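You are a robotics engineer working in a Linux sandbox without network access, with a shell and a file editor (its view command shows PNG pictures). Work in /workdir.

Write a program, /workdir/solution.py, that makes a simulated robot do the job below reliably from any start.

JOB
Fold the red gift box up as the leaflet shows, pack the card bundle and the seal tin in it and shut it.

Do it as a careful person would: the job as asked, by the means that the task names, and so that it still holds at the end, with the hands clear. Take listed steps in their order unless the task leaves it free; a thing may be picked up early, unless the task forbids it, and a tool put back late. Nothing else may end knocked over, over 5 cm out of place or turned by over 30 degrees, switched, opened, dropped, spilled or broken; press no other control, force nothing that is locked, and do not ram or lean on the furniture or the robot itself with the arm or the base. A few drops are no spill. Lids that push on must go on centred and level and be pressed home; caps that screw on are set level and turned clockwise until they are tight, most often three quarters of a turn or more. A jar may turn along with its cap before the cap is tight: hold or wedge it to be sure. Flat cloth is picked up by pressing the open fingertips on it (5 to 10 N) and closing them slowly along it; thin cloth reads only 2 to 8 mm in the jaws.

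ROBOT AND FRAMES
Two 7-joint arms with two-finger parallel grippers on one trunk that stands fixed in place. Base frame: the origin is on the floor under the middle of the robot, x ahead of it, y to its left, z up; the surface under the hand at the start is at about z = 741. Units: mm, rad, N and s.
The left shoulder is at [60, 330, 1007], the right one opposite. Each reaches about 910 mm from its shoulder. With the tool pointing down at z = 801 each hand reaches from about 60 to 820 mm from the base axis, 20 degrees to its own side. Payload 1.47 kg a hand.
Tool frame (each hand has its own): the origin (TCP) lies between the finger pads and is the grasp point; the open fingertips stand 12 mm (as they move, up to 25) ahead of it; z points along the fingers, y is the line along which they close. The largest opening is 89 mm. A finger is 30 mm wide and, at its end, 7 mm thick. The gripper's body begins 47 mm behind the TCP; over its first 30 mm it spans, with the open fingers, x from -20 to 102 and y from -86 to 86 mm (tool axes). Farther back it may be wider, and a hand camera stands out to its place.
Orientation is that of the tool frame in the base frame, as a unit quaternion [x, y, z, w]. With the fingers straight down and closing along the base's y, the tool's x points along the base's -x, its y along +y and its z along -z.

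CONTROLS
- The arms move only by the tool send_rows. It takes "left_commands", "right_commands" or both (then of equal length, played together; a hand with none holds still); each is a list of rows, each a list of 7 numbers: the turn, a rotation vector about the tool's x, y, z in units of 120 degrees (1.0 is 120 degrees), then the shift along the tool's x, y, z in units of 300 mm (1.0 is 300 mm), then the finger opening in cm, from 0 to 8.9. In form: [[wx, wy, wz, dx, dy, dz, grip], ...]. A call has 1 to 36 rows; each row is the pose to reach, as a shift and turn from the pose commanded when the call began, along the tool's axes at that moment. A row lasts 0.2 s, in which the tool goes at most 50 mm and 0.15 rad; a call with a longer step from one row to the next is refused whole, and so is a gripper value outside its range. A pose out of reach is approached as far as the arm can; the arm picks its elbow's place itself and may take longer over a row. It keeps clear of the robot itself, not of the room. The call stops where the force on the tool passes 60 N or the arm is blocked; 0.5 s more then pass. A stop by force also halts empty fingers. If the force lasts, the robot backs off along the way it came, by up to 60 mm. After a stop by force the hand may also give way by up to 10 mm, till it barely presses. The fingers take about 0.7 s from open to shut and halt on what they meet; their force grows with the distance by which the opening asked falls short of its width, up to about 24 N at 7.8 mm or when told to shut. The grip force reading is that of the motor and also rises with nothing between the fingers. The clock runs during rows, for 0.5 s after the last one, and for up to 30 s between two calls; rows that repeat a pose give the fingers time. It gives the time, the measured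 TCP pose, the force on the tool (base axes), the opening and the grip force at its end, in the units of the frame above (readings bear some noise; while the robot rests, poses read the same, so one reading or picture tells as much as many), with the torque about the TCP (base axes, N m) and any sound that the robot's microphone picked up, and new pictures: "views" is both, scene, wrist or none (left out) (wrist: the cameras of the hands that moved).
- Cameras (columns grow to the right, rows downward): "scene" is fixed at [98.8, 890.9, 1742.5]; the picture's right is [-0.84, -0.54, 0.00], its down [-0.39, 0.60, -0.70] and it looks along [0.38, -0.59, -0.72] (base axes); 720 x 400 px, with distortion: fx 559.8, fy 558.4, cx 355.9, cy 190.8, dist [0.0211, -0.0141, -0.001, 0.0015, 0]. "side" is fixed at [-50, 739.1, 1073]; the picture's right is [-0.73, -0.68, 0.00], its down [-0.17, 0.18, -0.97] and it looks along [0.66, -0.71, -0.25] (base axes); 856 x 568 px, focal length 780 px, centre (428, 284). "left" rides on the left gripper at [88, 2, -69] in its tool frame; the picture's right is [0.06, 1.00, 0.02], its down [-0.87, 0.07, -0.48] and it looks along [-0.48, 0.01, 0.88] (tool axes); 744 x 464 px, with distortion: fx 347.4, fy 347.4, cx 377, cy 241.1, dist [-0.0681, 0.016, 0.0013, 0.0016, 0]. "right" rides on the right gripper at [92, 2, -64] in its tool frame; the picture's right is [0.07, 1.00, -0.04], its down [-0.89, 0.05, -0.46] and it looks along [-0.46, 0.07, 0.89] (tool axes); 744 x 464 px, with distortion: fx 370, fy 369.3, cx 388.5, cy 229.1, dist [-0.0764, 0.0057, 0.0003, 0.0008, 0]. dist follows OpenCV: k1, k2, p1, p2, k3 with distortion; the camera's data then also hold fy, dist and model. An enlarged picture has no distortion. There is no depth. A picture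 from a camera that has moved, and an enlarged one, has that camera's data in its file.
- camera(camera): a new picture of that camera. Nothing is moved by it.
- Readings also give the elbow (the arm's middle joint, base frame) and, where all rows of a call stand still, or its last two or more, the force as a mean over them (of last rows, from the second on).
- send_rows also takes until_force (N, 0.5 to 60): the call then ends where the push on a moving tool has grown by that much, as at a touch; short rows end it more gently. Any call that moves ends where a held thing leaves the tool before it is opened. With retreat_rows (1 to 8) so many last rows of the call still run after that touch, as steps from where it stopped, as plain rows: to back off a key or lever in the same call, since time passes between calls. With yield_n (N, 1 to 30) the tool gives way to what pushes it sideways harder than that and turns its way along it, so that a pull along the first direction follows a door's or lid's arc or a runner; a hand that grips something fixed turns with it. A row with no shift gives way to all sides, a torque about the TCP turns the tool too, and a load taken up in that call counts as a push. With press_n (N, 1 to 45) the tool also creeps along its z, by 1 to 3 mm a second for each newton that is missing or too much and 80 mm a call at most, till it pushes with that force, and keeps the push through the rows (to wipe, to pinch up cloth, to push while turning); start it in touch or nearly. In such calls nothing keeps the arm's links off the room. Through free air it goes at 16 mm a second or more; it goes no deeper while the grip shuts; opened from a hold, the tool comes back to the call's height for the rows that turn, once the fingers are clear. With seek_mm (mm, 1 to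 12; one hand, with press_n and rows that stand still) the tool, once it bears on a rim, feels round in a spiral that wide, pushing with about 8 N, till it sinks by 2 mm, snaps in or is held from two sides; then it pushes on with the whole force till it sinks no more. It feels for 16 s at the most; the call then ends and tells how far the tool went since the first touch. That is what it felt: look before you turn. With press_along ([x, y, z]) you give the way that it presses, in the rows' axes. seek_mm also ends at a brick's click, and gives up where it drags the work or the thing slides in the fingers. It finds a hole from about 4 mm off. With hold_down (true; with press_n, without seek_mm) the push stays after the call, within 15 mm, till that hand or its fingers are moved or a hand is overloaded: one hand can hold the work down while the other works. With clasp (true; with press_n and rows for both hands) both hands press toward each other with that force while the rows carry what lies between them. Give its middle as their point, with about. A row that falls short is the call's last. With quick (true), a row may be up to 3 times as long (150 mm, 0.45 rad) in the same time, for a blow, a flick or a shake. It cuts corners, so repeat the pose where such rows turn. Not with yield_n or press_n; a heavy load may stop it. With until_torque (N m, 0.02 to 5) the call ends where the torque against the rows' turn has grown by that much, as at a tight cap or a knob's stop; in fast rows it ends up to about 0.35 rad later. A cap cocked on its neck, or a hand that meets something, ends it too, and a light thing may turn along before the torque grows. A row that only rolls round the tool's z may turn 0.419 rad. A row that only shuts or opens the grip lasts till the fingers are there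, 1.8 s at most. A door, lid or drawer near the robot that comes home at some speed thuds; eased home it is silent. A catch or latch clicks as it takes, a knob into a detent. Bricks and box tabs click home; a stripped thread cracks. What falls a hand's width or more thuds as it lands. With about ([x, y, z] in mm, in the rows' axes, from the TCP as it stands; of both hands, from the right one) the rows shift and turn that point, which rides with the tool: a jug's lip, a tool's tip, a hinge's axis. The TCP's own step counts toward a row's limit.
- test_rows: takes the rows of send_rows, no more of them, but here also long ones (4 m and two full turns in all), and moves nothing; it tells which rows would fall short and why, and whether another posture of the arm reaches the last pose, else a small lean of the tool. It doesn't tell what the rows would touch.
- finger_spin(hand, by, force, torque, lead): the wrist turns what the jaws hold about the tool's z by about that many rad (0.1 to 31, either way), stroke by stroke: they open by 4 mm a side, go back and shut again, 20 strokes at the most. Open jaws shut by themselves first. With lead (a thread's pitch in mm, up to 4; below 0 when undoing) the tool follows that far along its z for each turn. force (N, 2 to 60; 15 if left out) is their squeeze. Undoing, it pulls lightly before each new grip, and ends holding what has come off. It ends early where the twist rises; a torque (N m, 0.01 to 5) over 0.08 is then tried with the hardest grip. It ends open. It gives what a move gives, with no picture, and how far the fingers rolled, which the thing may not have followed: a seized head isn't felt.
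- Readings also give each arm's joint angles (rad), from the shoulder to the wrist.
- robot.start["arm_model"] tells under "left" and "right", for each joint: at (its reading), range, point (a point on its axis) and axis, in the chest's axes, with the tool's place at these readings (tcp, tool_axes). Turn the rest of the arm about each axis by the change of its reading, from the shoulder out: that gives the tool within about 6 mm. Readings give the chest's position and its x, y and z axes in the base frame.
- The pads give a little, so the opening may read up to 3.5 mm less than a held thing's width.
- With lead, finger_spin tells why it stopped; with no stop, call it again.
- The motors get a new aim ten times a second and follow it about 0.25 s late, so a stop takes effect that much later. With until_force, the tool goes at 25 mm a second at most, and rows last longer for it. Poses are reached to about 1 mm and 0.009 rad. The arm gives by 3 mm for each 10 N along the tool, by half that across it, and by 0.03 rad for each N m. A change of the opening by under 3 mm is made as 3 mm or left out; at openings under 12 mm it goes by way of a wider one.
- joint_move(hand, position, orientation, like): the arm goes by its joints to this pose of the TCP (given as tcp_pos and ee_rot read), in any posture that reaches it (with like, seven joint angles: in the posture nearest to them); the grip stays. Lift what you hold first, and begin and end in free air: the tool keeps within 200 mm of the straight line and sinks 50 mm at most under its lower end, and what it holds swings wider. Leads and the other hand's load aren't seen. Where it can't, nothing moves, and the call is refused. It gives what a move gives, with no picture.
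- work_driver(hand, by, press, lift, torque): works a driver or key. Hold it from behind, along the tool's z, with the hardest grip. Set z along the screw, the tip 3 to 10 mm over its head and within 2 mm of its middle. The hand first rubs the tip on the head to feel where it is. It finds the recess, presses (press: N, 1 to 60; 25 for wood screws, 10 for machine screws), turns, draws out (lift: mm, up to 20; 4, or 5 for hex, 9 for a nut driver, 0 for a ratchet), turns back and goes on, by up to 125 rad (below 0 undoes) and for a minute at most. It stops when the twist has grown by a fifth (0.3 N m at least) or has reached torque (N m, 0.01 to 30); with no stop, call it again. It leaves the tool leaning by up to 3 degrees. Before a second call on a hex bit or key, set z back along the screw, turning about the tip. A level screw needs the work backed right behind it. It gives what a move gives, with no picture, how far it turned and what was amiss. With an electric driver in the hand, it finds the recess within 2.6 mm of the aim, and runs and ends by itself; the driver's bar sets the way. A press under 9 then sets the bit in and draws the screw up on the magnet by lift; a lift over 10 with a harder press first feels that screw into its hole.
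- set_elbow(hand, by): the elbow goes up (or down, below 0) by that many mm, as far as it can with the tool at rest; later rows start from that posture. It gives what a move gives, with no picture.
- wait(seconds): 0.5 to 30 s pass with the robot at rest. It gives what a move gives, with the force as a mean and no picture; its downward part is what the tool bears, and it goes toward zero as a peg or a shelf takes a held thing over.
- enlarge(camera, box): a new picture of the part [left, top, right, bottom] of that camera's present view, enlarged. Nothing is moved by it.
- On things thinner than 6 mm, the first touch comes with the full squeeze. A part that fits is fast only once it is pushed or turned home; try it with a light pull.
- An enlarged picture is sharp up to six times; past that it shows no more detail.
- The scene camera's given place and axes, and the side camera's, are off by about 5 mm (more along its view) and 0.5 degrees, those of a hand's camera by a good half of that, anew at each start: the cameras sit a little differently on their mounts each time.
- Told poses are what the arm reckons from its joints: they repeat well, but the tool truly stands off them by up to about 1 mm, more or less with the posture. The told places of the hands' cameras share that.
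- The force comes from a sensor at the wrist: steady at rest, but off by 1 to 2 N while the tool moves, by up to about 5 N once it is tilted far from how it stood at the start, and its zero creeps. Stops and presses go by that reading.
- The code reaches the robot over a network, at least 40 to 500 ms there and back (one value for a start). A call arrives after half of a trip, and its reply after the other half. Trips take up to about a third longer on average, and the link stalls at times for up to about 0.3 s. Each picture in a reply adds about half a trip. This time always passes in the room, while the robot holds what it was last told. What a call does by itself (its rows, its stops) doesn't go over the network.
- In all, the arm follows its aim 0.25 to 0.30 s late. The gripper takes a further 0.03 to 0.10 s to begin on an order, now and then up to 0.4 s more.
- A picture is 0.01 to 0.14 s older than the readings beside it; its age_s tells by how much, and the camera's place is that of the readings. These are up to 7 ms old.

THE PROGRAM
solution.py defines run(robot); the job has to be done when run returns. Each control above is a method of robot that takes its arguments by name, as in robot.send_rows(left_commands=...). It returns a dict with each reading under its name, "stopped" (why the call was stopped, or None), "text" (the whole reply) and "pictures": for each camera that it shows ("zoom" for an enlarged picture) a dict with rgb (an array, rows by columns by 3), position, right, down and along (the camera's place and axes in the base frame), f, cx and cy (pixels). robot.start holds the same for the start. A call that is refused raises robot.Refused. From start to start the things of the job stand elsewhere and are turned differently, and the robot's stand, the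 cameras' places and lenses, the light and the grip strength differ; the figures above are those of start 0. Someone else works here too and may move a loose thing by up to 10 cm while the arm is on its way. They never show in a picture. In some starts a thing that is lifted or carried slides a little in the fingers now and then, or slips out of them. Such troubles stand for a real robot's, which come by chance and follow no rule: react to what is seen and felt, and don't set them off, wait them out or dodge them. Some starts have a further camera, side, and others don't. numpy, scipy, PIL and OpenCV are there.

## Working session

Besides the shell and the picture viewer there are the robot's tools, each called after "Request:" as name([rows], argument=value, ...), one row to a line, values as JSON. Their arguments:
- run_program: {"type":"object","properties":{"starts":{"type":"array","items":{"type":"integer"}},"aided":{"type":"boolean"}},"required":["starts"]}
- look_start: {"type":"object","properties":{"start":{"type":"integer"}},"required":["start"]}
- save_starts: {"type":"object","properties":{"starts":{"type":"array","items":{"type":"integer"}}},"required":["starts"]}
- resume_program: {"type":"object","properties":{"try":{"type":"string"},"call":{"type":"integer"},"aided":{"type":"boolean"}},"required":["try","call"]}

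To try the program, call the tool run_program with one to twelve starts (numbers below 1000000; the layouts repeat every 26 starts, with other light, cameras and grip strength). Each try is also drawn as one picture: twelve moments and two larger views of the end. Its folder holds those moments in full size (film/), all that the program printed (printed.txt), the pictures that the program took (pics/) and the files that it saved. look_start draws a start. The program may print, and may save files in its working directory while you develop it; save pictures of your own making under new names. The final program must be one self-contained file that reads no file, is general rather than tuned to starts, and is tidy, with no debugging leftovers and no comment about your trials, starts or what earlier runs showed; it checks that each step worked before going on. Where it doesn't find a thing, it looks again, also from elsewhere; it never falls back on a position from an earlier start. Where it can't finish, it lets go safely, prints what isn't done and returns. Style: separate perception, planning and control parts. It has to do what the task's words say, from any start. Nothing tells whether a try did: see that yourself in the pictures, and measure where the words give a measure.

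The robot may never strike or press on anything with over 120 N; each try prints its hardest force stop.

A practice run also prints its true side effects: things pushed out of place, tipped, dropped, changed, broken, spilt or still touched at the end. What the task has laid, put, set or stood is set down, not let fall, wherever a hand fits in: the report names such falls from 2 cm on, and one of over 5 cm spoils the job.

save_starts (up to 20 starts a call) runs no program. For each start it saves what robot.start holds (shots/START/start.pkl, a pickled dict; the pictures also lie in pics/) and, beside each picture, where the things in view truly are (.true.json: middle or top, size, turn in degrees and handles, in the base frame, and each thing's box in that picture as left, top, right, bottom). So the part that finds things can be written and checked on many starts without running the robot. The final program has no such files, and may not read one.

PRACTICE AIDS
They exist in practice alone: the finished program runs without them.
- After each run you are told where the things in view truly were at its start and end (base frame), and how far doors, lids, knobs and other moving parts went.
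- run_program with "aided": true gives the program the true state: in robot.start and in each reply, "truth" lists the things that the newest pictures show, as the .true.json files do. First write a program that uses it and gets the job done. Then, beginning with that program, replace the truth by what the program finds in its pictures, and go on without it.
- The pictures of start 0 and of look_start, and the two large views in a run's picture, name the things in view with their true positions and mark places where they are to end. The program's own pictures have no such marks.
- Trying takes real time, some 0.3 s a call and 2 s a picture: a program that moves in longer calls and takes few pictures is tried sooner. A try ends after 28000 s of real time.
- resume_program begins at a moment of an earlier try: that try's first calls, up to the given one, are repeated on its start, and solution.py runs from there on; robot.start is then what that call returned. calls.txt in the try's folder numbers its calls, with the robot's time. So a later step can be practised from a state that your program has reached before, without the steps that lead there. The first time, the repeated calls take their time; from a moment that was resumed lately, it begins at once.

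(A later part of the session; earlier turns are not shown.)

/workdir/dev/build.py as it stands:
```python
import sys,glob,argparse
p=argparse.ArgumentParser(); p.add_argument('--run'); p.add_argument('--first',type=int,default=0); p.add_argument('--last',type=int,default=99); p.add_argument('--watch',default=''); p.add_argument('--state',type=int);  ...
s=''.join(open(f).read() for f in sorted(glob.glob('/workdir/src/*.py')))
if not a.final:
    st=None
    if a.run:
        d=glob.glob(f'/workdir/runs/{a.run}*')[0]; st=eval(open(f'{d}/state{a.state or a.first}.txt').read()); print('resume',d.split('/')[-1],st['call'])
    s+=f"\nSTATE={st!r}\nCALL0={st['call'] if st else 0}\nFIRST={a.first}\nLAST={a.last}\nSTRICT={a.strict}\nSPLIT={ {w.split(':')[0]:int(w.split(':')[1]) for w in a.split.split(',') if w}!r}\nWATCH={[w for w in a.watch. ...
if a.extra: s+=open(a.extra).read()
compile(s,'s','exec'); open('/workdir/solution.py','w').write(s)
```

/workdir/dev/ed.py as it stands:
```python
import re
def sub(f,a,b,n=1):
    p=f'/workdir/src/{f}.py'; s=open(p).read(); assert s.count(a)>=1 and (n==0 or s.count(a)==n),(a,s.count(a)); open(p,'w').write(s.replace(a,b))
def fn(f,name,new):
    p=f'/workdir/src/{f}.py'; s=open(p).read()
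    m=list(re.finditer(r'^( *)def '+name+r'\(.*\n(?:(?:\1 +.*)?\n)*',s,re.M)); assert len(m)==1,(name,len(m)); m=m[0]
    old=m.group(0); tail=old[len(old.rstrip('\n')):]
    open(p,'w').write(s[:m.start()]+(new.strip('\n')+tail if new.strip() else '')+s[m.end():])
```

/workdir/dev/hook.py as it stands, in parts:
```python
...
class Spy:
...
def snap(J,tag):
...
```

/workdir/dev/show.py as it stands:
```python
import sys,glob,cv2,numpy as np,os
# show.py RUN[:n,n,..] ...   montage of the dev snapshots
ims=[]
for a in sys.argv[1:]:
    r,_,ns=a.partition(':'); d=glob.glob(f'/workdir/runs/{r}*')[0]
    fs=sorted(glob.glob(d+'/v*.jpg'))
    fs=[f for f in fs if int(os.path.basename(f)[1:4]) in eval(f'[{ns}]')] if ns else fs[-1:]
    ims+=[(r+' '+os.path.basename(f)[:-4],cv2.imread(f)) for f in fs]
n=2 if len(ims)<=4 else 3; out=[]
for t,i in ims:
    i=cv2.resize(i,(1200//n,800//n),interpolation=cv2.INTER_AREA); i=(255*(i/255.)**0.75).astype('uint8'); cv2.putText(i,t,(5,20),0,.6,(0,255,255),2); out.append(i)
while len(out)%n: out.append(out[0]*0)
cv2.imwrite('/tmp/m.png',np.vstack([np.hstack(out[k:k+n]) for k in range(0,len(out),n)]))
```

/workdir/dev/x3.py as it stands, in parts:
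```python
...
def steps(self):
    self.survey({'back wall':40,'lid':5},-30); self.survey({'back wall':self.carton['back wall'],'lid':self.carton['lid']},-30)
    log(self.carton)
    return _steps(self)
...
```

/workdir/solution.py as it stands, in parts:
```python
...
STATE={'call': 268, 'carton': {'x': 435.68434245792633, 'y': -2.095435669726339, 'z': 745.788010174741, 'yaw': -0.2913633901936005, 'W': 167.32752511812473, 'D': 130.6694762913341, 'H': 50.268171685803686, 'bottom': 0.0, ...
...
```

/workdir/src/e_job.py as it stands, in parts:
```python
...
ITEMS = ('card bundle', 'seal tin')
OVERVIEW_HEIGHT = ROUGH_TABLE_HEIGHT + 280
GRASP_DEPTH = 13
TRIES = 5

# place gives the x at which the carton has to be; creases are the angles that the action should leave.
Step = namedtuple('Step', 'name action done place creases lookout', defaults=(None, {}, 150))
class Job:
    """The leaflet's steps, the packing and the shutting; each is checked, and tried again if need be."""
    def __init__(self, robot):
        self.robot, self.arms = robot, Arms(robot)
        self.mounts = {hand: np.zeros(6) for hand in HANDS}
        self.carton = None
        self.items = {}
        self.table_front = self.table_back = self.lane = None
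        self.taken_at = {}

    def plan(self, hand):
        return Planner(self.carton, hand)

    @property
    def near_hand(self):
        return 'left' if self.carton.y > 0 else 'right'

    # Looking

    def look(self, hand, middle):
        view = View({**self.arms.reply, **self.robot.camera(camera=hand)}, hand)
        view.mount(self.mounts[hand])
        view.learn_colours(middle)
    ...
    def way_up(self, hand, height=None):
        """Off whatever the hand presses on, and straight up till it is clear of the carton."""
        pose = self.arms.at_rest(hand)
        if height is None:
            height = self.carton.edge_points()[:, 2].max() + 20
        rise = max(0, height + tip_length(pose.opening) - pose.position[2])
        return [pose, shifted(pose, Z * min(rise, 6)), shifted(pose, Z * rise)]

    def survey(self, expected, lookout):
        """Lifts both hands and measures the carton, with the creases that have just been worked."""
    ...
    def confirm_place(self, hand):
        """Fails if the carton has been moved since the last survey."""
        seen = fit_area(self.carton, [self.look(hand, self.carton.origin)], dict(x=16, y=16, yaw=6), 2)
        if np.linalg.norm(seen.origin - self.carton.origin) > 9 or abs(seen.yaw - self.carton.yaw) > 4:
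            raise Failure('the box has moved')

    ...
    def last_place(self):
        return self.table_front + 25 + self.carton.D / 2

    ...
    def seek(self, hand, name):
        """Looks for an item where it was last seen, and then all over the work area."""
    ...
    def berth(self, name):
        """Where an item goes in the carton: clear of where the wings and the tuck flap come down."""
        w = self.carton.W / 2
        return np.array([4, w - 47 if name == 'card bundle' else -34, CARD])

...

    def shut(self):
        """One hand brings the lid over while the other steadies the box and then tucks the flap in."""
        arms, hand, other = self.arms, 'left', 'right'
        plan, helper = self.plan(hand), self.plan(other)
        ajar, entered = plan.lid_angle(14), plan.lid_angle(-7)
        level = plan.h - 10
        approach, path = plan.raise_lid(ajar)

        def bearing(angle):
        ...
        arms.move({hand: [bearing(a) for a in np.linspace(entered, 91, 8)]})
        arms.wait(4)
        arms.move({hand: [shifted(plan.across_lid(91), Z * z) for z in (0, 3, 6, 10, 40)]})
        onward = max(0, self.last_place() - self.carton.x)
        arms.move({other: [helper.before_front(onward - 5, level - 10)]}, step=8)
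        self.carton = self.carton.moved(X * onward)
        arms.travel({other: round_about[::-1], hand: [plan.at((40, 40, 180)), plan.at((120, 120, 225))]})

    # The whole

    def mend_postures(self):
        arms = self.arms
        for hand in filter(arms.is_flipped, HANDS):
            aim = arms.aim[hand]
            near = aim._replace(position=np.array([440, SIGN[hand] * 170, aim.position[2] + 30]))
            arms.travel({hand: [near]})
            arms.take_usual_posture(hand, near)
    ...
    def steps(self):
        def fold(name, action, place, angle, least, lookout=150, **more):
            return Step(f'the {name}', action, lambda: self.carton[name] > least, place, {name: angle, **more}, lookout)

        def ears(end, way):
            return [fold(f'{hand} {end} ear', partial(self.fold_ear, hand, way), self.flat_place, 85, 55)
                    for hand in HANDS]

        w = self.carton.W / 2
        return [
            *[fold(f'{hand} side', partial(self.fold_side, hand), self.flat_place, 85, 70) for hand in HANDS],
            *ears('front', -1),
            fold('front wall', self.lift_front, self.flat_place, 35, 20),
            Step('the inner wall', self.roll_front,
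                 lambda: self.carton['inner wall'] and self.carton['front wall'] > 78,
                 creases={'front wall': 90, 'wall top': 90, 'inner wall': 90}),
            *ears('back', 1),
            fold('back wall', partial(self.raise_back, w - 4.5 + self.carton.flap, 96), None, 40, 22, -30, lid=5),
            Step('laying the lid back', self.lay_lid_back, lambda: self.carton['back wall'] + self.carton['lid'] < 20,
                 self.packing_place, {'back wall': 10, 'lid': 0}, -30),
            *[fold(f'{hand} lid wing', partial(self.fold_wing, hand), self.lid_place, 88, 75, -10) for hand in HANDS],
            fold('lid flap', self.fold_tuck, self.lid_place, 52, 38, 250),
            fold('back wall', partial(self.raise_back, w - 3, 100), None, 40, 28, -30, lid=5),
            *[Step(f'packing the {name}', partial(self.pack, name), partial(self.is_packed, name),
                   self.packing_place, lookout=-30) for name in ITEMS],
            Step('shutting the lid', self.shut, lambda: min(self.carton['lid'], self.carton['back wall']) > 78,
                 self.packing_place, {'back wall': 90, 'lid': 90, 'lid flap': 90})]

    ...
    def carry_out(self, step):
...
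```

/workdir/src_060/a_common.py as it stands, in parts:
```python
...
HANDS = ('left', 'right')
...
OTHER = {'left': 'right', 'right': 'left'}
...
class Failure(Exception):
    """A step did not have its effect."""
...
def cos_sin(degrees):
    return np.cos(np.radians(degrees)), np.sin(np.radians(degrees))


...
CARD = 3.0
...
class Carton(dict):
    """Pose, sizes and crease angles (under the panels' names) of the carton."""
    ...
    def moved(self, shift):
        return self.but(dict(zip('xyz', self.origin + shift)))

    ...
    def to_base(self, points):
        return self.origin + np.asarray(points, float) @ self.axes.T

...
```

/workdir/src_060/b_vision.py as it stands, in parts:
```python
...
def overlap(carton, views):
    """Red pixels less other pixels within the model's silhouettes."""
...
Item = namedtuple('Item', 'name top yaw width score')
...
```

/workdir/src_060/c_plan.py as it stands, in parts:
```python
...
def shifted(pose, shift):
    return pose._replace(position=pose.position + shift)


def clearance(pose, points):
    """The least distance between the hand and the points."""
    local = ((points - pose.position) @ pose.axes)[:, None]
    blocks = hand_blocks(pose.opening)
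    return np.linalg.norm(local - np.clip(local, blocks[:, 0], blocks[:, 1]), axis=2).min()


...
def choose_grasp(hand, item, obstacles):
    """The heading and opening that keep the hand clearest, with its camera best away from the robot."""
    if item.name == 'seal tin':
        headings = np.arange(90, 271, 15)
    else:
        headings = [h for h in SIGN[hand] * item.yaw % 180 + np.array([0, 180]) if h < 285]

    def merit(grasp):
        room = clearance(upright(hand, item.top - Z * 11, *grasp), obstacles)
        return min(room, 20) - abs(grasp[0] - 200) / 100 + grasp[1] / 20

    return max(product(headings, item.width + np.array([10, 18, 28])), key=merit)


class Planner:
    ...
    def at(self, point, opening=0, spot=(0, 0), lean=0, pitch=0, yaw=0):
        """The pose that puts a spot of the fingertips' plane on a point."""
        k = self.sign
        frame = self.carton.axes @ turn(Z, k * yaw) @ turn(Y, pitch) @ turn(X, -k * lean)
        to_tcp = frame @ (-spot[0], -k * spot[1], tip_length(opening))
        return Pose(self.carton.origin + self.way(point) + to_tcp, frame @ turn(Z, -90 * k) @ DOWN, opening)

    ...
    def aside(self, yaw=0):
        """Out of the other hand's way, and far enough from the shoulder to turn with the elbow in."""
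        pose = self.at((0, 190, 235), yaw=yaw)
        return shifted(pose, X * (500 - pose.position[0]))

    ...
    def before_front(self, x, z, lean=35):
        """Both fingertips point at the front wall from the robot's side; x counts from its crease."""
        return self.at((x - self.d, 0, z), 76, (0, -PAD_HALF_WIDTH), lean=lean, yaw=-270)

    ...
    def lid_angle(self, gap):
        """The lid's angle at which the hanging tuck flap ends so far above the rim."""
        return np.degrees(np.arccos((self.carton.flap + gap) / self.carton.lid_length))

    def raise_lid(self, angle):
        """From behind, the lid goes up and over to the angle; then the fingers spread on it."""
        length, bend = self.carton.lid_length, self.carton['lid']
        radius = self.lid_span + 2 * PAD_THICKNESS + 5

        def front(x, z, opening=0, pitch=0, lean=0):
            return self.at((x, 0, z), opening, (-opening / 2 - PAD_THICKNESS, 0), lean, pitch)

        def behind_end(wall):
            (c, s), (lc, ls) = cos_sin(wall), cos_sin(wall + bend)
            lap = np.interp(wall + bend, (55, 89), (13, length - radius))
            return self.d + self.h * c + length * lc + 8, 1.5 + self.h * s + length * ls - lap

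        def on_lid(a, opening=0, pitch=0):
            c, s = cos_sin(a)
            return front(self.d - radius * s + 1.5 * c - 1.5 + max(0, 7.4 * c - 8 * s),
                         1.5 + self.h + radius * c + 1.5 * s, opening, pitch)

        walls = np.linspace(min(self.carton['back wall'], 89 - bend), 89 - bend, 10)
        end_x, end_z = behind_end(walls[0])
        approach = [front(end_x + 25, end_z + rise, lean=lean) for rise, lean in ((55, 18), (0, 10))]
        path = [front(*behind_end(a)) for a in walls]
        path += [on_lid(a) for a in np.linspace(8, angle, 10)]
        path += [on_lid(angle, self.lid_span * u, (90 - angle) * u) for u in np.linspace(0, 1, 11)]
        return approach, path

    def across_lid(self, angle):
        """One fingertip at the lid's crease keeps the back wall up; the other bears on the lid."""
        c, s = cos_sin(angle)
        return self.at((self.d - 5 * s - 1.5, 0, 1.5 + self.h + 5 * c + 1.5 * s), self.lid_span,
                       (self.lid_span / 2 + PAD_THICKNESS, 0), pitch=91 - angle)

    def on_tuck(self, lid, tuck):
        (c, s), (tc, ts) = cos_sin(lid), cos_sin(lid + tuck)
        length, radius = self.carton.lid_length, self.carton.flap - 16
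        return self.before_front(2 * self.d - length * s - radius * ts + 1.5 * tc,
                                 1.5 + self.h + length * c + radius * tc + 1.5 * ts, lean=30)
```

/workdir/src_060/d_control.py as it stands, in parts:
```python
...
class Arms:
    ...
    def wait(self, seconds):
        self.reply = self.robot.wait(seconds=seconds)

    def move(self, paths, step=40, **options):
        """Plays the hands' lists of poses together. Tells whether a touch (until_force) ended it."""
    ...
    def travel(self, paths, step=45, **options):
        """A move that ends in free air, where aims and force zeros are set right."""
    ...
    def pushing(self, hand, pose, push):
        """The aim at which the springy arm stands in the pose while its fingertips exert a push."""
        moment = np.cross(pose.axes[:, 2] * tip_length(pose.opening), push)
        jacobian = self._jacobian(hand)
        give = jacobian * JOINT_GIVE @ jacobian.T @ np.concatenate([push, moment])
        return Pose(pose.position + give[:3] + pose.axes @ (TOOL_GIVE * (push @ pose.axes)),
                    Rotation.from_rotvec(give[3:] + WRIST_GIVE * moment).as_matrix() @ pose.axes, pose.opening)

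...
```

View /tmp/m.png

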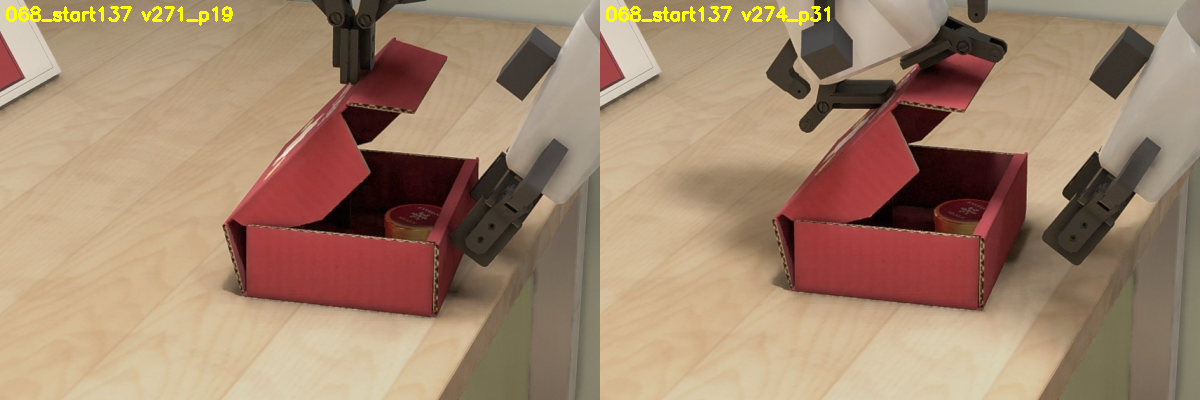

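```bash
cd /workdir && python - <<'E'
import sys; sys.path.insert(0,'dev')
from ed import *
sub('c_plan','''    @property
    def lid_span(self):''','''    def on_front_edge(self, lap):
        """The slanted ends of both fingertips lie on the rim's outer edge, and reach so far over it."""
        c, s = cos_sin(35)
        return self.before_front(lap * c, self.h + CARD + lap * s)

    @property
    def lid_span(self):''')
sub('c_plan','''        """From behind, the lid goes up and over to the angle; then the fingers spread on it."""''',
'''        """Three paths: to behind the lid, up till it leans forward, and on to the angle, where the fingers spread."""''')
sub('c_plan','''        path = [front(*behind_end(a)) for a in walls]
        path += [on_lid(a) for a in np.linspace(8, angle, 10)]
        path += [on_lid(angle, self.lid_span * u, (90 - angle) * u) for u in np.linspace(0, 1, 11)]
        return approach, path
''','''        up = [front(*behind_end(a)) for a in walls] + [on_lid(a) for a in np.linspace(8, 40, 7)]
        over = [on_lid(a) for a in np.linspace(40, angle, 5)]
        over += [on_lid(angle, self.lid_span * u, (90 - angle) * u) for u in np.linspace(0, 1, 11)]
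        return approach, up, over
''')
s=open('src/e_job.py').read()
a=s.index('    def shut(self):'); b=s.index('    # The whole')
s=s[:a]+'''    def packing(self, name):
        return Step(f'packing the {name}', partial(self.pack, name), partial(self.is_packed, name),
                    self.packing_place, lookout=-30)

    def repack(self):
        """A failed try at shutting may have shaken the items into the way of the flaps."""
        for name, hand in zip(ITEMS, HANDS):
            self.arms.travel({OTHER[hand]: [self.plan(OTHER[hand]).aside()]})
            self.seek(hand, name)
        for name in ITEMS:
            self.carry_out(self.packing(name))

    # Shutting

    def shut(self):
        """One hand brings the lid over while the other steadies the box and then tucks the flap in."""
        arms, hand, other = self.arms, 'left', 'right'
        if self.lid_tried and self.carton['back wall'] + self.carton['lid'] < 90:
            self.repack()
        helper, beside = self.plan(other), self.plan(hand).at((120, 120, 225))
        round_about = [helper.aside(), helper.aside(-270),
                       helper.before_front(-50, 140), helper.before_front(-35, helper.h - 10)]
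        arms.travel({other: round_about, hand: [beside]})
        try:
            self.confirm_place(hand)
            self.lid_tried = True
            self.bring_lid_over(hand, other)
            self.tuck_in(hand, other)
        finally:
            arms.travel({other: round_about[::-1], hand: [self.way_up(hand, self.carton.z + 200)[-1], beside]})

    def bring_lid_over(self, hand, other):
        """The rim is held down at first, as the push that bends the lid's crease could tip the box."""
        arms, plan, helper = self.arms, self.plan(hand), self.plan(other)
        approach, up, over = plan.raise_lid(plan.lid_angle(TUCK_GAP))
        rim = helper.on_front_edge(10)

        def push(path):
            if arms.move({hand: path}, until_force=14):
                raise Failure('the lid is caught')

        arms.travel({other: [helper.before_front(-25, plan.h + 25), shifted(rim, Z * 12)], hand: approach}, step=30)
        arms.move({other: [rim, arms.pushing(other, rim, -Z * 12)]}, step=3)
        push(up)
        arms.move({other: [shifted(helper.on_front_edge(lap), Z * 1.5) for lap in (10, -5)]
                   + [helper.before_front(-3, plan.h - 10)]}, step=5)
        push(over)

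    def tuck_in(self, hand, other):
        arms, plan, helper = self.arms, self.plan(hand), self.plan(other)
        ajar, entered = plan.lid_angle(TUCK_GAP), plan.lid_angle(-7)
        level = plan.h - 10

        def bearing(angle):
            return arms.pushing(hand, plan.across_lid(angle), -Z * 7)

        arms.move({hand: [bearing(ajar)]})
        arms.move({other: [helper.before_front(-40, level), helper.before_front(-40, plan.h + 60)]
                   + [helper.on_tuck(ajar, a) for a in np.linspace(25, 178 - ajar, 10)]})
        angles = np.linspace(ajar, plan.lid_angle(-3), 5)
        arms.move({hand: [bearing(a) for a in (*angles, entered)], other: [helper.on_tuck(a, 178 - a) for a in angles]})
        arms.move({other: [helper.before_front(-25, plan.h + 18), helper.before_front(-25, level),
                           helper.before_front(-5, level)]})
        arms.move({hand: [bearing(a) for a in np.linspace(entered, 91, 8)]})
        arms.wait(4)
        arms.move({hand: [shifted(plan.across_lid(91), Z * z) for z in (0, 3, 6, 10, 40)]})
        onward = max(0, self.last_place() - self.carton.x)
        arms.move({other: [helper.before_front(onward - 5, level - 10)]}, step=8)
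        self.carton = self.carton.moved(X * onward)

'''+s[b:]
open('src/e_job.py','w').write(s)
sub('e_job','''            *[Step(f'packing the {name}', partial(self.pack, name), partial(self.is_packed, name),
                   self.packing_place, lookout=-30) for name in ITEMS],
''','''            *map(self.packing, ITEMS),
''')
sub('e_job','GRASP_DEPTH = 13\n','GRASP_DEPTH = 13\nTUCK_GAP = 14\n')
sub('e_job','''        self.taken_at = {}

    def plan''','''        self.taken_at = {}
        self.lid_tried = False

    def plan''')
E
python dev/build.py --run 060_start137 --first 17 --last 17 --strict 1 --watch push,bring_lid
```

```text
resume 060_start137 268
```

Request:
resume_program(try="060_start137", call=262, aided=true)

```text
start 137: the program ran to its end; ended at 697 s after 29 calls; force stops 0; side effects: none; picture: runs/069_start137/film.png
truly, at the start (base frame, mm): red gift box middle [516.0, -67.0, 747.0], turned -110.0 degrees; card bundle middle [530.0, 267.0, 755.0], turned -38.0 degrees; red gift box inside top [518.0, -68.0, 749.0], turned -110.0 degrees; seal tin middle [475.0, -246.0, 755.0], turned -116.0 degrees; red gift box left front ear middle [467.0, 67.0, 747.0], turned to -0.0 degrees (shut 90.0, open 0.0); red gift box right side middle [478.0, -169.0, 747.0], turned to -0.0 degrees (shut 90.0, open 0.0); red gift box right front ear middle [392.0, -137.0, 747.0], turned to -0.0 degrees (shut 90.0, open 0.0); red gift box right back ear middle [563.0, -200.0, 747.0], turned to 0.0 degrees (shut 90.0, open 0.0); red gift box front wall middle [431.0, -36.0, 747.0], turned to -0.0 degrees (shut 90.0, open 0.0); red gift box left side middle [553.0, 35.0, 747.0], turned to -0.0 degrees (shut 90.0, open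 0.0); red gift box wall top middle [404.0, -26.0, 747.0], turned to -0.0 degrees (shut 90.0, open 0.0); red gift box inner wall middle [378.0, -16.0, 747.0], turned to -0.0 degrees (shut 90.0, open 0.0); red gift box back wall middle [601.0, -98.0, 747.0], turned to -0.0 degrees (shut 90.0, open 0.0); stamp cleaner bottle middle [711.0, 351.0, 858.0], turned -76.0 degrees; red gift box right lid wing middle [650.0, -220.0, 747.0], turned to 0.0 degrees (shut 90.0, open 0.0); red gift box left back ear middle [638.0, 4.0, 747.0], turned to 0.0 degrees (shut 90.0, open 0.0)
truly, at the end (base frame, mm): red gift box middle [432.0, -2.0, 747.0], turned -90.0 degrees; seal tin middle [439.0, -37.0, 758.0], turned 169.0 degrees; red gift box right back ear middle [494.0, -58.0, 773.0], turned to 89.4 degrees (shut 90.0, open 0.0); red gift box left back ear middle [495.0, 53.0, 773.0], turned to 89.4 degrees (shut 90.0, open 0.0); red gift box back wall middle [499.0, -2.0, 773.0], turned to 87.4 degrees (shut 90.0, open 0.0); red gift box lid middle [440.0, -2.0, 798.0], turned to 92.1 degrees (shut 90.0, open 0.0); red gift box right lid wing middle [436.0, -81.0, 779.0], turned to 91.2 degrees (shut 90.0, open 0.0); red gift box left lid wing middle [437.0, 77.0, 779.0], turned to 90.3 degrees (shut 90.0, open 0.0); red gift box right side middle [432.0, -86.0, 773.0], turned to 89.7 degrees (shut 90.0, open 0.0); red gift box left side middle [433.0, 82.0, 773.0], turned to 89.7 degrees (shut 90.0, open 0.0); red gift box wall top middle [370.0, -2.0, 798.0], turned to 90.1 degrees (shut 90.0, open 0.0); red gift box lid flap middle [378.0, -2.0, 778.0], turned to 87.5 degrees (shut 90.0, open 0.0); red gift box left front ear middle [370.0, 52.0, 773.0], turned to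 89.6 degrees (shut 90.0, open 0.0); red gift box inner wall middle [374.0, -2.0, 773.0], turned to 89.1 degrees (shut 90.0, open 0.0); red gift box front wall middle [367.0, -2.0, 773.0], turned to 89.4 degrees (shut 90.0, open 0.0); stamp cleaner bottle middle [711.0, 351.0, 858.0], turned -76.0 degrees
truly, parts that move: red gift box left front ear turns from 90 (shut) to 0 (open) degrees: -0 at the start, -0 to 90 on the way, 89.6 at the end; red gift box right side turns from 90 (shut) to 0 (open) degrees: -0 at the start, -0 to 89.7 on the way, 89.7 at the end; red gift box right front ear turns from 90 (shut) to 0 (open) degrees: -0 at the start, -0 to -0 on the way, -0 at the end; red gift box right back ear turns from 90 (shut) to 0 (open) degrees: 0 at the start, 0 to 90.5 on the way, 89.4 at the end; red gift box front wall turns from 90 (shut) to 0 (open) degrees: -0 at the start, -0 to 90.5 on the way, 89.4 at the end; red gift box left side turns from 90 (shut) to 0 (open) degrees: -0 at the start, -0 to 89.7 on the way, 89.7 at the end; red gift box wall top turns from 90 (shut) to 0 (open) degrees: -0 at the start, -0 to 90.2 on the way, 90.1 at the end; red gift box inner wall turns from 90 (shut) to 0 (open) degrees: -0 at the start, -0 to 89.1 on the way, 89.1 at the end
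END True shutting the lid
```

```bash
cd /workdir && cut -c1-170 runs/069_start137/log.txt; python dev/show.py 069_start137:$(ls runs/069_start137/v*.jpg | head -4 | sed 's/.*\/v\([0-9]*\)_.*/\1/' | paste -sd,)
```

```text
== 17 shutting the lid call 268 t 619.2 real 0
  . 270 shut+8 r[-112.8    0.8   31.7] F[ 0.5 -0.6  1.1] w76 l[119.8 120.5 225.2] F[ 0.3 -0.6 -0.3] w0
  . 272 bring_lid_over+10 r[-69.3  -1.3  62.2] F[-0.2 -0.1 -0.5] w76 l[221.1   1.3 114.7] F[ 0.2  0.5 -0.2] w0
  > 273 bring_lid_over+11 r[-70.2   0.6  49.6] F[ 0.4 -0.8 11.9] w77
  # 275 box[435.7  -2.1  -0.3] err[ 0.7 -1.1 -0.3] fw=89 wt=90 iw=89 bw=43 l=6 lf=55 ls=90 llw=90 lfe=90 lbe=90 rs=90 rlw=91 rbe=90
  > 276 push+1 l[ 10.9  -1.3 124.9] F[1.4 0.1 0.5] w0
  # 277 box[435.7  -2.1  -0.3] err[ 0.7 -1.1 -0.3] tilt1 bw=90 l=39
  ~ 278 stopped in row 3 (right hand): the held thing left the tool
  > 279 bring_lid_over+13 r[-79.9   0.9  43.6] F[-2.1 -4.9 23.8] w80
  # 280 box[435.7  -2.1  -0.3] err[ 3.7 -1.1  0.7]
  > 281 push+1 l[20.4  0.2 76.3] F[ 0.6 -0.3  1.1] w77
  # 282 box[435.7  -2.1  -0.3] err[ 3.7 -1.1  0.7] l=61
  > 283 tuck_in+8 l[19.8  0.4 74.8] F[ 1.  -0.9  3.6] w77
  ~ 284 stopped in row 2 (right hand): the held thing left the tool
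  > 285 tuck_in+9 r[-60.    0.   74.5] F[-4.  -0.3  2. ] w77
  > 286 tuck_in+12 l[18.7  0.7 66. ] F[2.2 0.3 4.8] w78 r[-66.5   0.2  57.1] F[-2.2 -0.4  1. ] w76
  > 287 tuck_in+13 r[-84.8   0.5  31.2] F[-3.2  0.3  0.6] w76
  > 288 tuck_in+15 l[15.2  0.3 52. ] F[ 0.7 -0.1  5.5] w78
  > 290 tuck_in+17 l[14.3 -0.6 93. ] F[-0.2 -0.2  0.3] w77
  > 291 tuck_in+19 r[-82.8  -0.   21.1] F[ 0.  -0.2  0.2] w76
  . 293 shut+15 r[  65.5 -189.3  235.4] F[0.4 0.1 0.3] w0 l[119.3 120.3 224.7] F[-0.3 -0.6  0.1] w0
  . 294 survey+4 l[150.   73.6 224.8] F[0.2 0.5 0. ] w0 r[149.8 -73.6 224.7] F[-0.4 -0.2 -0.4] w0
 S 296 share 0.94 box[431.6  -2.2  -0.3] err[-0.4 -0.2 -0.3] bw=87(88) l=92(90) lf=88(90)
  # 297 box[431.6  -2.2  -0.3] err[-0.4 -0.2 -0.3]
END True shutting the lid t 693.8 real 93
```

View /tmp/m.png

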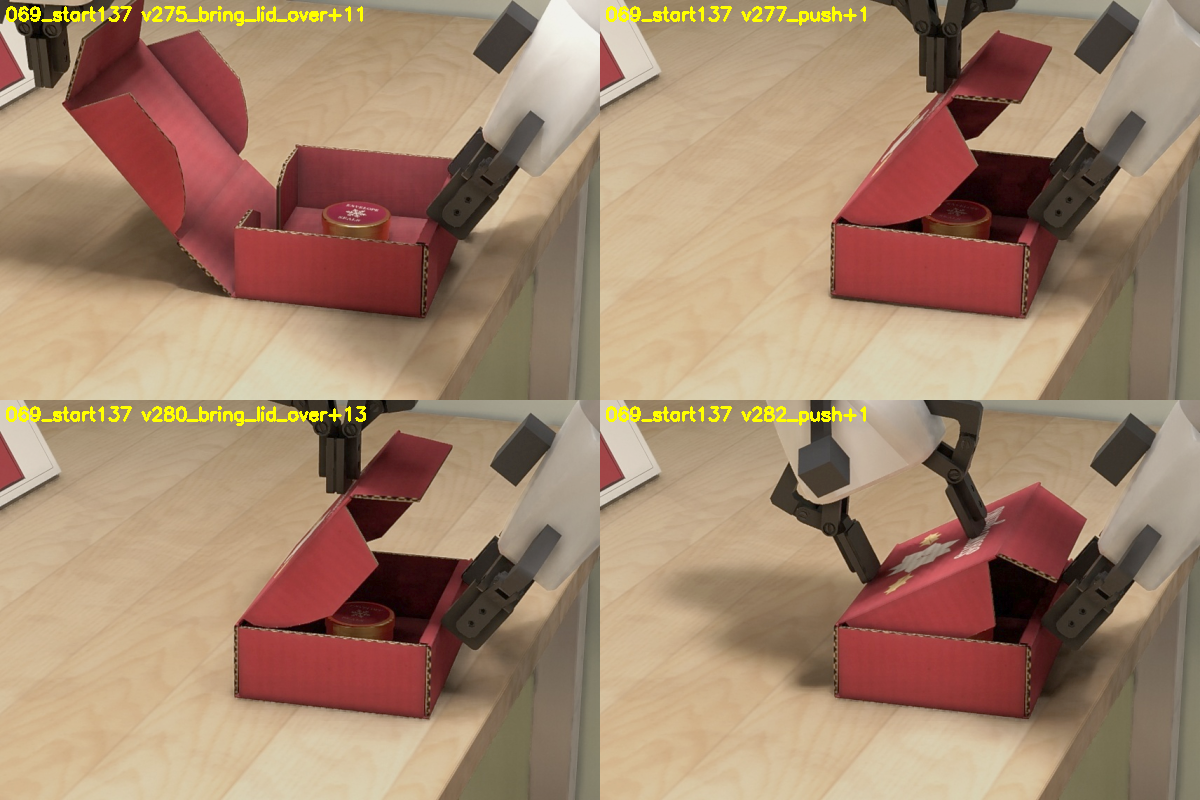

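```bash
cd /workdir && python - <<'E'
import sys; sys.path.insert(0,'dev')
from ed import *
sub('c_plan','np.linspace(8, 40, 7)]','np.linspace(8, 46, 8)]')
sub('c_plan','np.linspace(40, angle, 5)]','np.linspace(46, angle, 4)]')
sub('e_job','''[shifted(helper.on_front_edge(lap), Z * 1.5) for lap in (10, -5)]
                   + [helper.before_front(-3, plan.h - 10)]}, step=5)''','''[shifted(helper.on_front_edge(lap), Z * 2) for lap in (10, -16)]
                   + [helper.before_front(x, plan.h - 10) for x in (-13, -3)]}, step=5)''')
E
cat > dev/x6.py <<'E'

def run(robot):
    global SPY
    SPY=s=Spy(robot); J=s.job=Job(s); J.carton=Carton(STATE['carton']); J.mounts={h:np.array(v) for h,v in STATE['mounts'].items()}
    for k,v in STATE['rest'].items(): setattr(J,k,v)
    J.items={n:Item(n,J.carton.to_base(J.berth(n))+Z*17,0,50,1) for n in ITEMS}; J.lid_tried=True
    helper, beside = J.plan('right'), J.plan('left').at((120, 120, 225))
    ra = [helper.aside(), helper.aside(-270), helper.before_front(-50, 140), helper.before_front(-35, helper.h - 10)]
    J.arms.travel({'right': ra[::-1], 'left': [J.way_up('left', J.carton.z + 200)[-1], beside]})
    step=J.steps()[-1]
    J.survey({n:J.carton[n] for n in step.creases},step.lookout)
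    try: J.carry_out(step)
    finally: snap(J,'end'); pickle.dump(DATA,open('data.pkl','wb'))
E
python dev/build.py --run 060_start137 --first 17 --last 17 --strict 0 --extra dev/x6.py
```

```text
resume 060_start137 268
```

Request:
resume_program(try="060_start137", call=267, aided=true)

```text
start 137: the program crashed; ended at 1101 s after 201 calls; force stops 1, the hardest at 70 N; side effects: none; picture: runs/070_start137/film.png
truly, at the start (base frame, mm): red gift box middle [516.0, -67.0, 747.0], turned -110.0 degrees; card bundle middle [530.0, 267.0, 755.0], turned -38.0 degrees; red gift box inside top [518.0, -68.0, 749.0], turned -110.0 degrees; seal tin middle [475.0, -246.0, 755.0], turned -116.0 degrees; red gift box left front ear middle [467.0, 67.0, 747.0], turned to -0.0 degrees (shut 90.0, open 0.0); red gift box right side middle [478.0, -169.0, 747.0], turned to -0.0 degrees (shut 90.0, open 0.0); red gift box right front ear middle [392.0, -137.0, 747.0], turned to -0.0 degrees (shut 90.0, open 0.0); red gift box right back ear middle [563.0, -200.0, 747.0], turned to 0.0 degrees (shut 90.0, open 0.0); red gift box front wall middle [431.0, -36.0, 747.0], turned to -0.0 degrees (shut 90.0, open 0.0); red gift box left side middle [553.0, 35.0, 747.0], turned to -0.0 degrees (shut 90.0, open 0.0); red gift box wall top middle [404.0, -26.0, 747.0], turned to -0.0 degrees (shut 90.0, open 0.0); red gift box inner wall middle [378.0, -16.0, 747.0], turned to -0.0 degrees (shut 90.0, open 0.0); red gift box back wall middle [601.0, -98.0, 747.0], turned to -0.0 degrees (shut 90.0, open 0.0); stamp cleaner bottle middle [711.0, 351.0, 858.0], turned -76.0 degrees; red gift box right lid wing middle [650.0, -220.0, 747.0],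 turned to 0.0 degrees (shut 90.0, open 0.0); red gift box left back ear middle [638.0, 4.0, 747.0], turned to 0.0 degrees (shut 90.0, open 0.0)
truly, at the end (base frame, mm): red gift box middle [435.0, -1.0, 747.0], turned -90.0 degrees; card bundle middle [426.0, 55.0, 758.0], turned 0.0 degrees; red gift box inside top [437.0, -1.0, 749.0], turned -90.0 degrees; seal tin middle [409.0, -34.0, 758.0], turned 151.0 degrees; red gift box lid flap middle [572.0, -1.0, 909.0], turned to 56.3 degrees (shut 90.0, open 0.0); red gift box right lid wing middle [545.0, -80.0, 846.0], turned to 89.6 degrees (shut 90.0, open 0.0); red gift box left lid wing middle [544.0, 78.0, 846.0], turned to 89.8 degrees (shut 90.0, open 0.0); red gift box lid middle [561.0, -1.0, 836.0], turned to 26.4 degrees (shut 90.0, open 0.0); red gift box left back ear middle [497.0, 55.0, 773.0], turned to 89.6 degrees (shut 90.0, open 0.0); red gift box right back ear middle [497.0, -56.0, 772.0], turned to 89.9 degrees (shut 90.0, open 0.0); red gift box back wall middle [519.0, -1.0, 764.0], turned to 41.1 degrees (shut 90.0, open 0.0); red gift box right side middle [435.0, -84.0, 773.0], turned to 91.5 degrees (shut 90.0, open 0.0); red gift box left side middle [434.0, 83.0, 773.0], turned to 89.4 degrees (shut 90.0, open 0.0); red gift box wall top middle [373.0, -2.0, 798.0], turned to 85.0 degrees (shut 90.0, open 0.0); red gift box left front ear middle [372.0, 52.0, 773.0], turned to 89.6 degrees (shut 90.0, open 0.0); red gift box inner wall middle [376.0, -2.0, 773.0], turned to 94.1 degrees (shut 90.0, open 0.0)
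truly, parts that move: red gift box left front ear turns from 90 (shut) to 0 (open) degrees: -0 at the start, -0 to 89.6 on the way, 89.6 at the end; red gift box right side turns from 90 (shut) to 0 (open) degrees: -0 at the start, -0 to 91.5 on the way, 91.5 at the end; red gift box right front ear turns from 90 (shut) to 0 (open) degrees: -0 at the start, -0 to 89.6 on the way, 89.6 at the end; red gift box right back ear turns from 90 (shut) to 0 (open) degrees: 0 at the start, 0 to 90.5 on the way, 89.9 at the end; red gift box front wall turns from 90 (shut) to 0 (open) degrees: -0 at the start, -0 to 89.8 on the way, 89.4 at the end; red gift box left side turns from 90 (shut) to 0 (open) degrees: -0 at the start, -0 to 91.5 on the way, 89.4 at the end; red gift box wall top turns from 90 (shut) to 0 (open) degrees: -0 at the start, -0 to 89.7 on the way, 85 at the end; red gift box inner wall turns from 90 (shut) to 0 (open) degrees: -0 at the start, -0 to 95 on the way, 94.1 at the end
Packing the card bundle: the fingers do not get round the card bundle
Packing the card bundle: the fingers do not get round the card bundle
Packing the card bundle: the fingers do not get round the card bundle
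Shutting the lid: packing the card bundle does not succeed
Packing the card bundle: the fingers do not get round the card bundle
Packing the card bundle: the fingers do not get round the card bundle
Packing the card bundle: the fingers do not get round the card bundle
Shutting the lid: packing the card bundle does not succeed
Packing the card bundle: the fingers do not get round the card bundle
Packing the card bundle: the box has moved
Packing the card bundle: the box has moved
Shutting the lid: packing the card bundle does not succeed
Traceback (most recent call last):
  File "solution.py", line 1612, in run
    try: J.carry_out(step)
         ~~~~~~~~~~~^^^^^^
  File "solution.py", line 1455, in carry_out
    raise Failure(f'{step.name} does not succeed')
<run_path>.Failure: shutting the lid does not succeed
```

```bash
cd /workdir && grep -v 'survey+4\|seek+8\|pick+5\|pick+9' runs/070_start137/log.txt | sed 's/array//' | cut -c1-150 | head -70
```

```text
  . 270 run+7 r[  65.  -188.9  234.5] F[ 0.7 -0.4  0.5] w0 l[120.  121.  225.9] F[ 0.3  0.  -0.1] w0
 S 273 share 0.86 box[425.9  -4.8  -0.1] err[ 0.9  0.2 -0.1] fw=89(88) wt=90(90) iw=90(90) bw=44(43) l=27(28) lf=56(55) ls=92(90) llw=90(87) lbe=90(92
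  . 274 repack+3 r[  73.8 -190.7  235. ] F[-0.1  0.1 -0.4] w0
  i card bundle (([415.4,  35.5, 765.8]), 0, 52.0, 1.25) ([415.0, 35.0, 758.0], 0.0, 52.0)
  . 277 repack+3 l[ 73.7 189.8 234.4] F[0.  0.1 0.2] w0
  i seal tin (([392.5, -42.6, 765.8]), -7, 55.5, 1.02) ([393.0, -42.0, 758.0], 152.0, 49.0)
  i card bundle (([415.4,  35.5, 765.8]), 0, 52.0, 1.25) ([415.0, 35.0, 758.0], 0.0, 52.0)
  i card bundle (([414.9,  35.5, 765.8]), 0, 52.0, 1.3) ([415.0, 35.0, 758.0], 0.0, 52.0)
  > 285 pick+14 l[-9.4 39.3 41.9] F[0.2 1.8 4.7] w82
  ! 286 stopped in row 7 (left hand): the force on the tool changed by as much as was asked; the commanded pose now lies on the row's line, as far alo
  > 286 pick+15 l[-11.   39.8  18.9] F[-0.1 -0.6 -3.4] w80
 PRINT Packing the card bundle: the fingers do not get round the card bundle
 S 289 share 0.96 box[426.4 -29.4   0.6] err[ 0.4 -0.4 -0.4] lfe=90(88)
 bring 435 0
  . 290 pinch_tray+2 l[-63.    0.4  64.6] F[ 0.   0.4 -0. ] w30 r[140.2 -74.2 225.1] F[-0.2  0.7 -0.1] w0
  > 292 pinch_tray+5 l[-61.6   0.8  25.2] F[ 0.  -0.1 -0.5] w10
  > 293 bring_to+5 l[-61.5   0.6  25.6] F[ 0.1 -0.2 -0.3] w10
  > 294 release_tray+2 l[-61.6   0.3 100.7] F[ 0.1  0.1 -0.3] w30
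 S 297 share 0.97 box[436.1  -0.2   0.5] err[ 0.1 -0.2  0.5]
  i card bundle (([426.4,  40.5, 765.8]), 0, 52.0, 1.32) ([426.0, 40.0, 758.0], 0.0, 52.0)
  i card bundle (([426.4,  40.5, 765.8]), 0, 52.0, 1.33) ([426.0, 40.0, 758.0], 0.0, 52.0)
  . 303 pick+14 l[-8.7 41.3 38.3] F[0.7 0.  0.2] w80
  ! 304 stopped in row 6 (left hand): the force on the tool changed by as much as was asked; the commanded pose now lies on the row's line, as far alo
  > 304 pick+15 l[-9.5 40.3 19.3] F[-0.8  0.9  1.6] w80
 PRINT Packing the card bundle: the fingers do not get round the card bundle
 S 307 share 0.96 box[438.4 -16.3   0.7] err[ 0.4 -0.3 -0.3]
 bring 435 0
  . 308 pinch_tray+2 l[-62.2   0.4  65.1] F[-0.4 -0.2  0.3] w30 r[139.6 -73.6 225.2] F[0.  0.1 0. ] w0
  > 310 pinch_tray+5 l[-61.9  -0.   24.1] F[ 0.2  0.2 -0.1] w10
  > 311 bring_to+5 l[-62.1   0.1  24.3] F[0.3 0.5 0.1] w10
  > 312 release_tray+2 l[-61.9   0.1  99.8] F[ 0.1 -0.1 -0.4] w30
 S 315 share 0.96 box[435.5   0.5  -0. ] err[ 0.5  0.5 -0. ] wt=87(90)
  i card bundle (([425.9,  40.5, 765.8]), 0, 52.0, 1.24) ([426.0, 40.0, 758.0], 0.0, 52.0)
  i card bundle (([425.9,  40.5, 765.8]), 0, 52.0, 1.34) ([426.0, 40.0, 758.0], 0.0, 52.0)
  > 321 pick+14 l[-8.4 39.5 42.5] F[0.5 1.5 4.9] w82
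  ! 322 stopped in row 7 (left hand): the force on the tool changed by as much as was asked; the commanded pose now lies on the row's line, as far alo
  > 322 pick+15 l[-11.1  39.   19.7] F[-1.  -0.8 -3.8] w80
 PRINT Packing the card bundle: the fingers do not get round the card bundle
 S 325 share 0.94 box[435.8 -23.9   0.2] err[0.8 0.1 0.2]
 PRINT Shutting the lid: packing the card bundle does not succeed
 S 328 share 0.86 box[434.3 -23.7  -0. ] err[-0.7  0.3 -0. ]
 bring 435 0
  . 329 pinch_tray+2 l[-62.1   0.5  64.6] F[ 0.5  0.2 -0.1] w30 r[139.9 -74.  225.1] F[0.  0.  0.2] w0
  > 331 pinch_tray+5 l[-61.6  -0.4  25.6] F[-0.4 -0.2  0.1] w10
  > 332 bring_to+5 l[-61.7  -0.7  25.6] F[-0.3 -0.6 -0.1] w10
  > 333 release_tray+2 l[-62.3  -0.1 101.1] F[-0.6  0.  -0.1] w30
 S 336 share 0.90 box[434.1  -0.2  -0.2] err[-0.9 -0.2 -0.2] iw=93(90)
  . 337 repack+3 r[  66.4 -190.2  235. ] F[-0.1  0.3 -0.2] w0
  i card bundle (([425.9,  40.5, 765.8]), 0, 52.0, 1.25) ([426.0, 40.0, 758.0], 0.0, 52.0)
  . 340 repack+3 l[ 65.8 189.7 235. ] F[ 0.1  0.  -0.1] w0
  i seal tin (([403. , -37.1, 765.8]), -5, 55.5, 1.04) ([404.0, -37.0, 758.0], 151.0, 49.0)
  i card bundle (([425.9,  40.5, 765.8]), 0, 52.0, 1.26) ([426.0, 40.0, 758.0], 0.0, 52.0)
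  i card bundle (([425.4,  40.5, 765.8]), 0, 52.0, 1.3) ([426.0, 40.0, 758.0], 0.0, 52.0)
  . 348 pick+14 l[-7.7 40.6 40.7] F[ 0.1 -0.3 -0.3] w80
  ! 349 stopped in row 7 (left hand): the force on the tool changed by as much as was asked; the commanded pose now lies on the row's line, as far alo
  > 349 pick+15 l[-7.8 40.  19.1] F[0.2 1.2 1.5] w80
 PRINT Packing the card bundle: the fingers do not get round the card bundle
 S 352 share 0.94 box[436.3 -17.9   0.7] err[ 0.3 -0.9  0.7]
 bring 435 0
  . 353 pinch_tray+2 l[-61.9   0.1  65.4] F[ 0.4  0.1 -0.4] w30 r[139.9 -74.8 224.8] F[ 0.3 -0.2  0. ] w0
  > 355 pinch_tray+5 l[-62.5   0.5  24.5] F[-0.5  0.   0.5] w10
  > 356 bring_to+5 l[-62.5   0.3  24.4] F[-0.6  0.2  0.2] w10
  > 357 release_tray+2 l[-61.5   0.7 100.2] F[-0.5  0.3  0.3] w30
 S 360 share 0.94 box[435.4   0.9  -0.4] err[ 0.4 -0.1 -0.4]
  i card bundle (([425.9,  41.5, 765.8]), 0, 52.0, 1.29) ([425.0, 41.0, 758.0], 0.0, 52.0)
  i card bundle (([424.9,  41.5, 765.8]), 0, 52.0, 1.31) ([425.0, 41.0, 758.0], 0.0, 52.0)
  . 366 pick+14 l[-11.2  40.8  39.1] F[-0.1  0.  -0.2] w80
  ! 367 stopped in row 6 (left hand): the force on the tool changed by as much as was asked; the commanded pose now lies on the row's line, as far alo
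  > 367 pick+15 l[-9.9 39.6 19.2] F[0.  0.7 1.8] w80
 PRINT Packing the card bundle: the fingers do not get round the card bundle
```

```bash
cd /workdir && python - <<'E'
import sys; sys.path.insert(0,'dev')
from ed import *
s=open('src/c_plan.py').read()
if 'below zero' not in s:
    sub('c_plan','"""The least distance between the hand and the points."""','"""The least distance between the hand and the points; below zero where they overlap."""')
    sub('c_plan','''    return np.linalg.norm(local - np.clip(local, blocks[:, 0], blocks[:, 1]), axis=2).min()
''','''    outside = np.maximum(blocks[:, 0] - local, local - blocks[:, 1])
    return (np.linalg.norm(np.maximum(outside, 0), axis=2) + np.minimum(outside.max(2), 0)).min()
''')
    sub('c_plan','np.array([10, 18, 28])','np.array([8, 18, 28])')
E
sed -i 's/^    step=J.steps/    globals()["TRIES"]=3\n    step=J.steps/' dev/x6.py
python dev/build.py --run 060_start137 --first 17 --last 17 --strict 0 --extra dev/x6.py
```

```text
resume 060_start137 268
```

Request:
resume_program(try="060_start137", call=267, aided=true)

```text
start 137: the program crashed; ended at 895 s after 122 calls; force stops 1, the hardest at 70 N; side effects: none; picture: runs/071_start137/film.png
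truly, at the start (base frame, mm): red gift box middle [516.0, -67.0, 747.0], turned -110.0 degrees; card bundle middle [530.0, 267.0, 755.0], turned -38.0 degrees; red gift box inside top [518.0, -68.0, 749.0], turned -110.0 degrees; seal tin middle [475.0, -246.0, 755.0], turned -116.0 degrees; red gift box left front ear middle [467.0, 67.0, 747.0], turned to -0.0 degrees (shut 90.0, open 0.0); red gift box right side middle [478.0, -169.0, 747.0], turned to -0.0 degrees (shut 90.0, open 0.0); red gift box right front ear middle [392.0, -137.0, 747.0], turned to -0.0 degrees (shut 90.0, open 0.0); red gift box right back ear middle [563.0, -200.0, 747.0], turned to 0.0 degrees (shut 90.0, open 0.0); red gift box front wall middle [431.0, -36.0, 747.0], turned to -0.0 degrees (shut 90.0, open 0.0); red gift box left side middle [553.0, 35.0, 747.0], turned to -0.0 degrees (shut 90.0, open 0.0); red gift box wall top middle [404.0, -26.0, 747.0], turned to -0.0 degrees (shut 90.0, open 0.0); red gift box inner wall middle [378.0, -16.0, 747.0], turned to -0.0 degrees (shut 90.0, open 0.0); red gift box back wall middle [601.0, -98.0, 747.0], turned to -0.0 degrees (shut 90.0, open 0.0); stamp cleaner bottle middle [711.0, 351.0, 858.0], turned -76.0 degrees; red gift box right lid wing middle [650.0, -220.0, 747.0], turned to 0.0 degrees (shut 90.0, open 0.0); red gift box left back ear middle [638.0, 4.0, 747.0], turned to 0.0 degrees (shut 90.0, open 0.0)
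truly, at the end (base frame, mm): red gift box middle [446.0, -3.0, 747.0], turned -90.0 degrees; card bundle middle [437.0, 37.0, 758.0], turned 1.0 degrees; red gift box inside top [448.0, -3.0, 749.0], turned -90.0 degrees; seal tin middle [416.0, -40.0, 758.0], turned 151.0 degrees; red gift box lid flap middle [577.0, -1.0, 911.0], turned to 56.4 degrees (shut 90.0, open 0.0); red gift box right lid wing middle [553.0, -81.0, 847.0], turned to 89.7 degrees (shut 90.0, open 0.0); red gift box left lid wing middle [551.0, 77.0, 847.0], turned to 90.3 degrees (shut 90.0, open 0.0); red gift box lid middle [568.0, -2.0, 838.0], turned to 27.2 degrees (shut 90.0, open 0.0); red gift box right back ear middle [508.0, -57.0, 772.0], turned to 90.4 degrees (shut 90.0, open 0.0); red gift box left back ear middle [507.0, 53.0, 772.0], turned to 89.9 degrees (shut 90.0, open 0.0); red gift box back wall middle [530.0, -2.0, 765.0], turned to 42.9 degrees (shut 90.0, open 0.0); red gift box right side middle [447.0, -85.0, 773.0], turned to 91.5 degrees (shut 90.0, open 0.0); red gift box left side middle [445.0, 80.0, 773.0], turned to 91.5 degrees (shut 90.0, open 0.0); red gift box wall top middle [384.0, -3.0, 798.0], turned to 88.4 degrees (shut 90.0, open 0.0); red gift box left front ear middle [383.0, 50.0, 772.0], turned to 89.6 degrees (shut 90.0, open 0.0); red gift box inner wall middle [388.0, -3.0, 773.0], turned to 90.8 degrees (shut 90.0, open 0.0)
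truly, parts that move: red gift box left front ear turns from 90 (shut) to 0 (open) degrees: -0 at the start, -25.4 to 154.3 on the way, 89.6 at the end; red gift box right side turns from 90 (shut) to 0 (open) degrees: -0 at the start, -0 to 144.7 on the way, 91.5 at the end; red gift box right front ear turns from 90 (shut) to 0 (open) degrees: -0 at the start, -23.9 to 155.2 on the way, 89.6 at the end; red gift box right back ear turns from 90 (shut) to 0 (open) degrees: 0 at the start, -23.8 to 158.8 on the way, 90.4 at the end; red gift box front wall turns from 90 (shut) to 0 (open) degrees: -0 at the start, -0 to 91 on the way, 89.4 at the end; red gift box left side turns from 90 (shut) to 0 (open) degrees: -0 at the start, -0 to 145.2 on the way, 91.5 at the end; red gift box wall top turns from 90 (shut) to 0 (open) degrees: -0 at the start, -0 to 98.4 on the way, 88.4 at the end; red gift box inner wall turns from 90 (shut) to 0 (open) degrees: -0 at the start, -0 to 108.5 on the way, 90.8 at the end
Packing the card bundle: the fingers do not get round the card bundle
Packing the card bundle: the fingers do not get round the card bundle
Shutting the lid: packing the card bundle does not succeed
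Packing the card bundle: the fingers do not get round the card bundle
Packing the card bundle: the fingers do not get round the card bundle
Packing the card bundle: the fingers do not get round the card bundle
Shutting the lid: packing the card bundle does not succeed
Packing the card bundle: the fingers do not get round the card bundle
Packing the card bundle: the fingers do not get round the card bundle
Packing the card bundle: the fingers do not get round the card bundle
Shutting the lid: packing the card bundle does not succeed
Traceback (most recent call last):
  File "solution.py", line 1614, in run
    try: J.carry_out(step)
         ~~~~~~~~~~~^^^^^^
  File "solution.py", line 1456, in carry_out
    raise Failure(f'{step.name} does not succeed')
<run_path>.Failure: shutting the lid does not succeed
```

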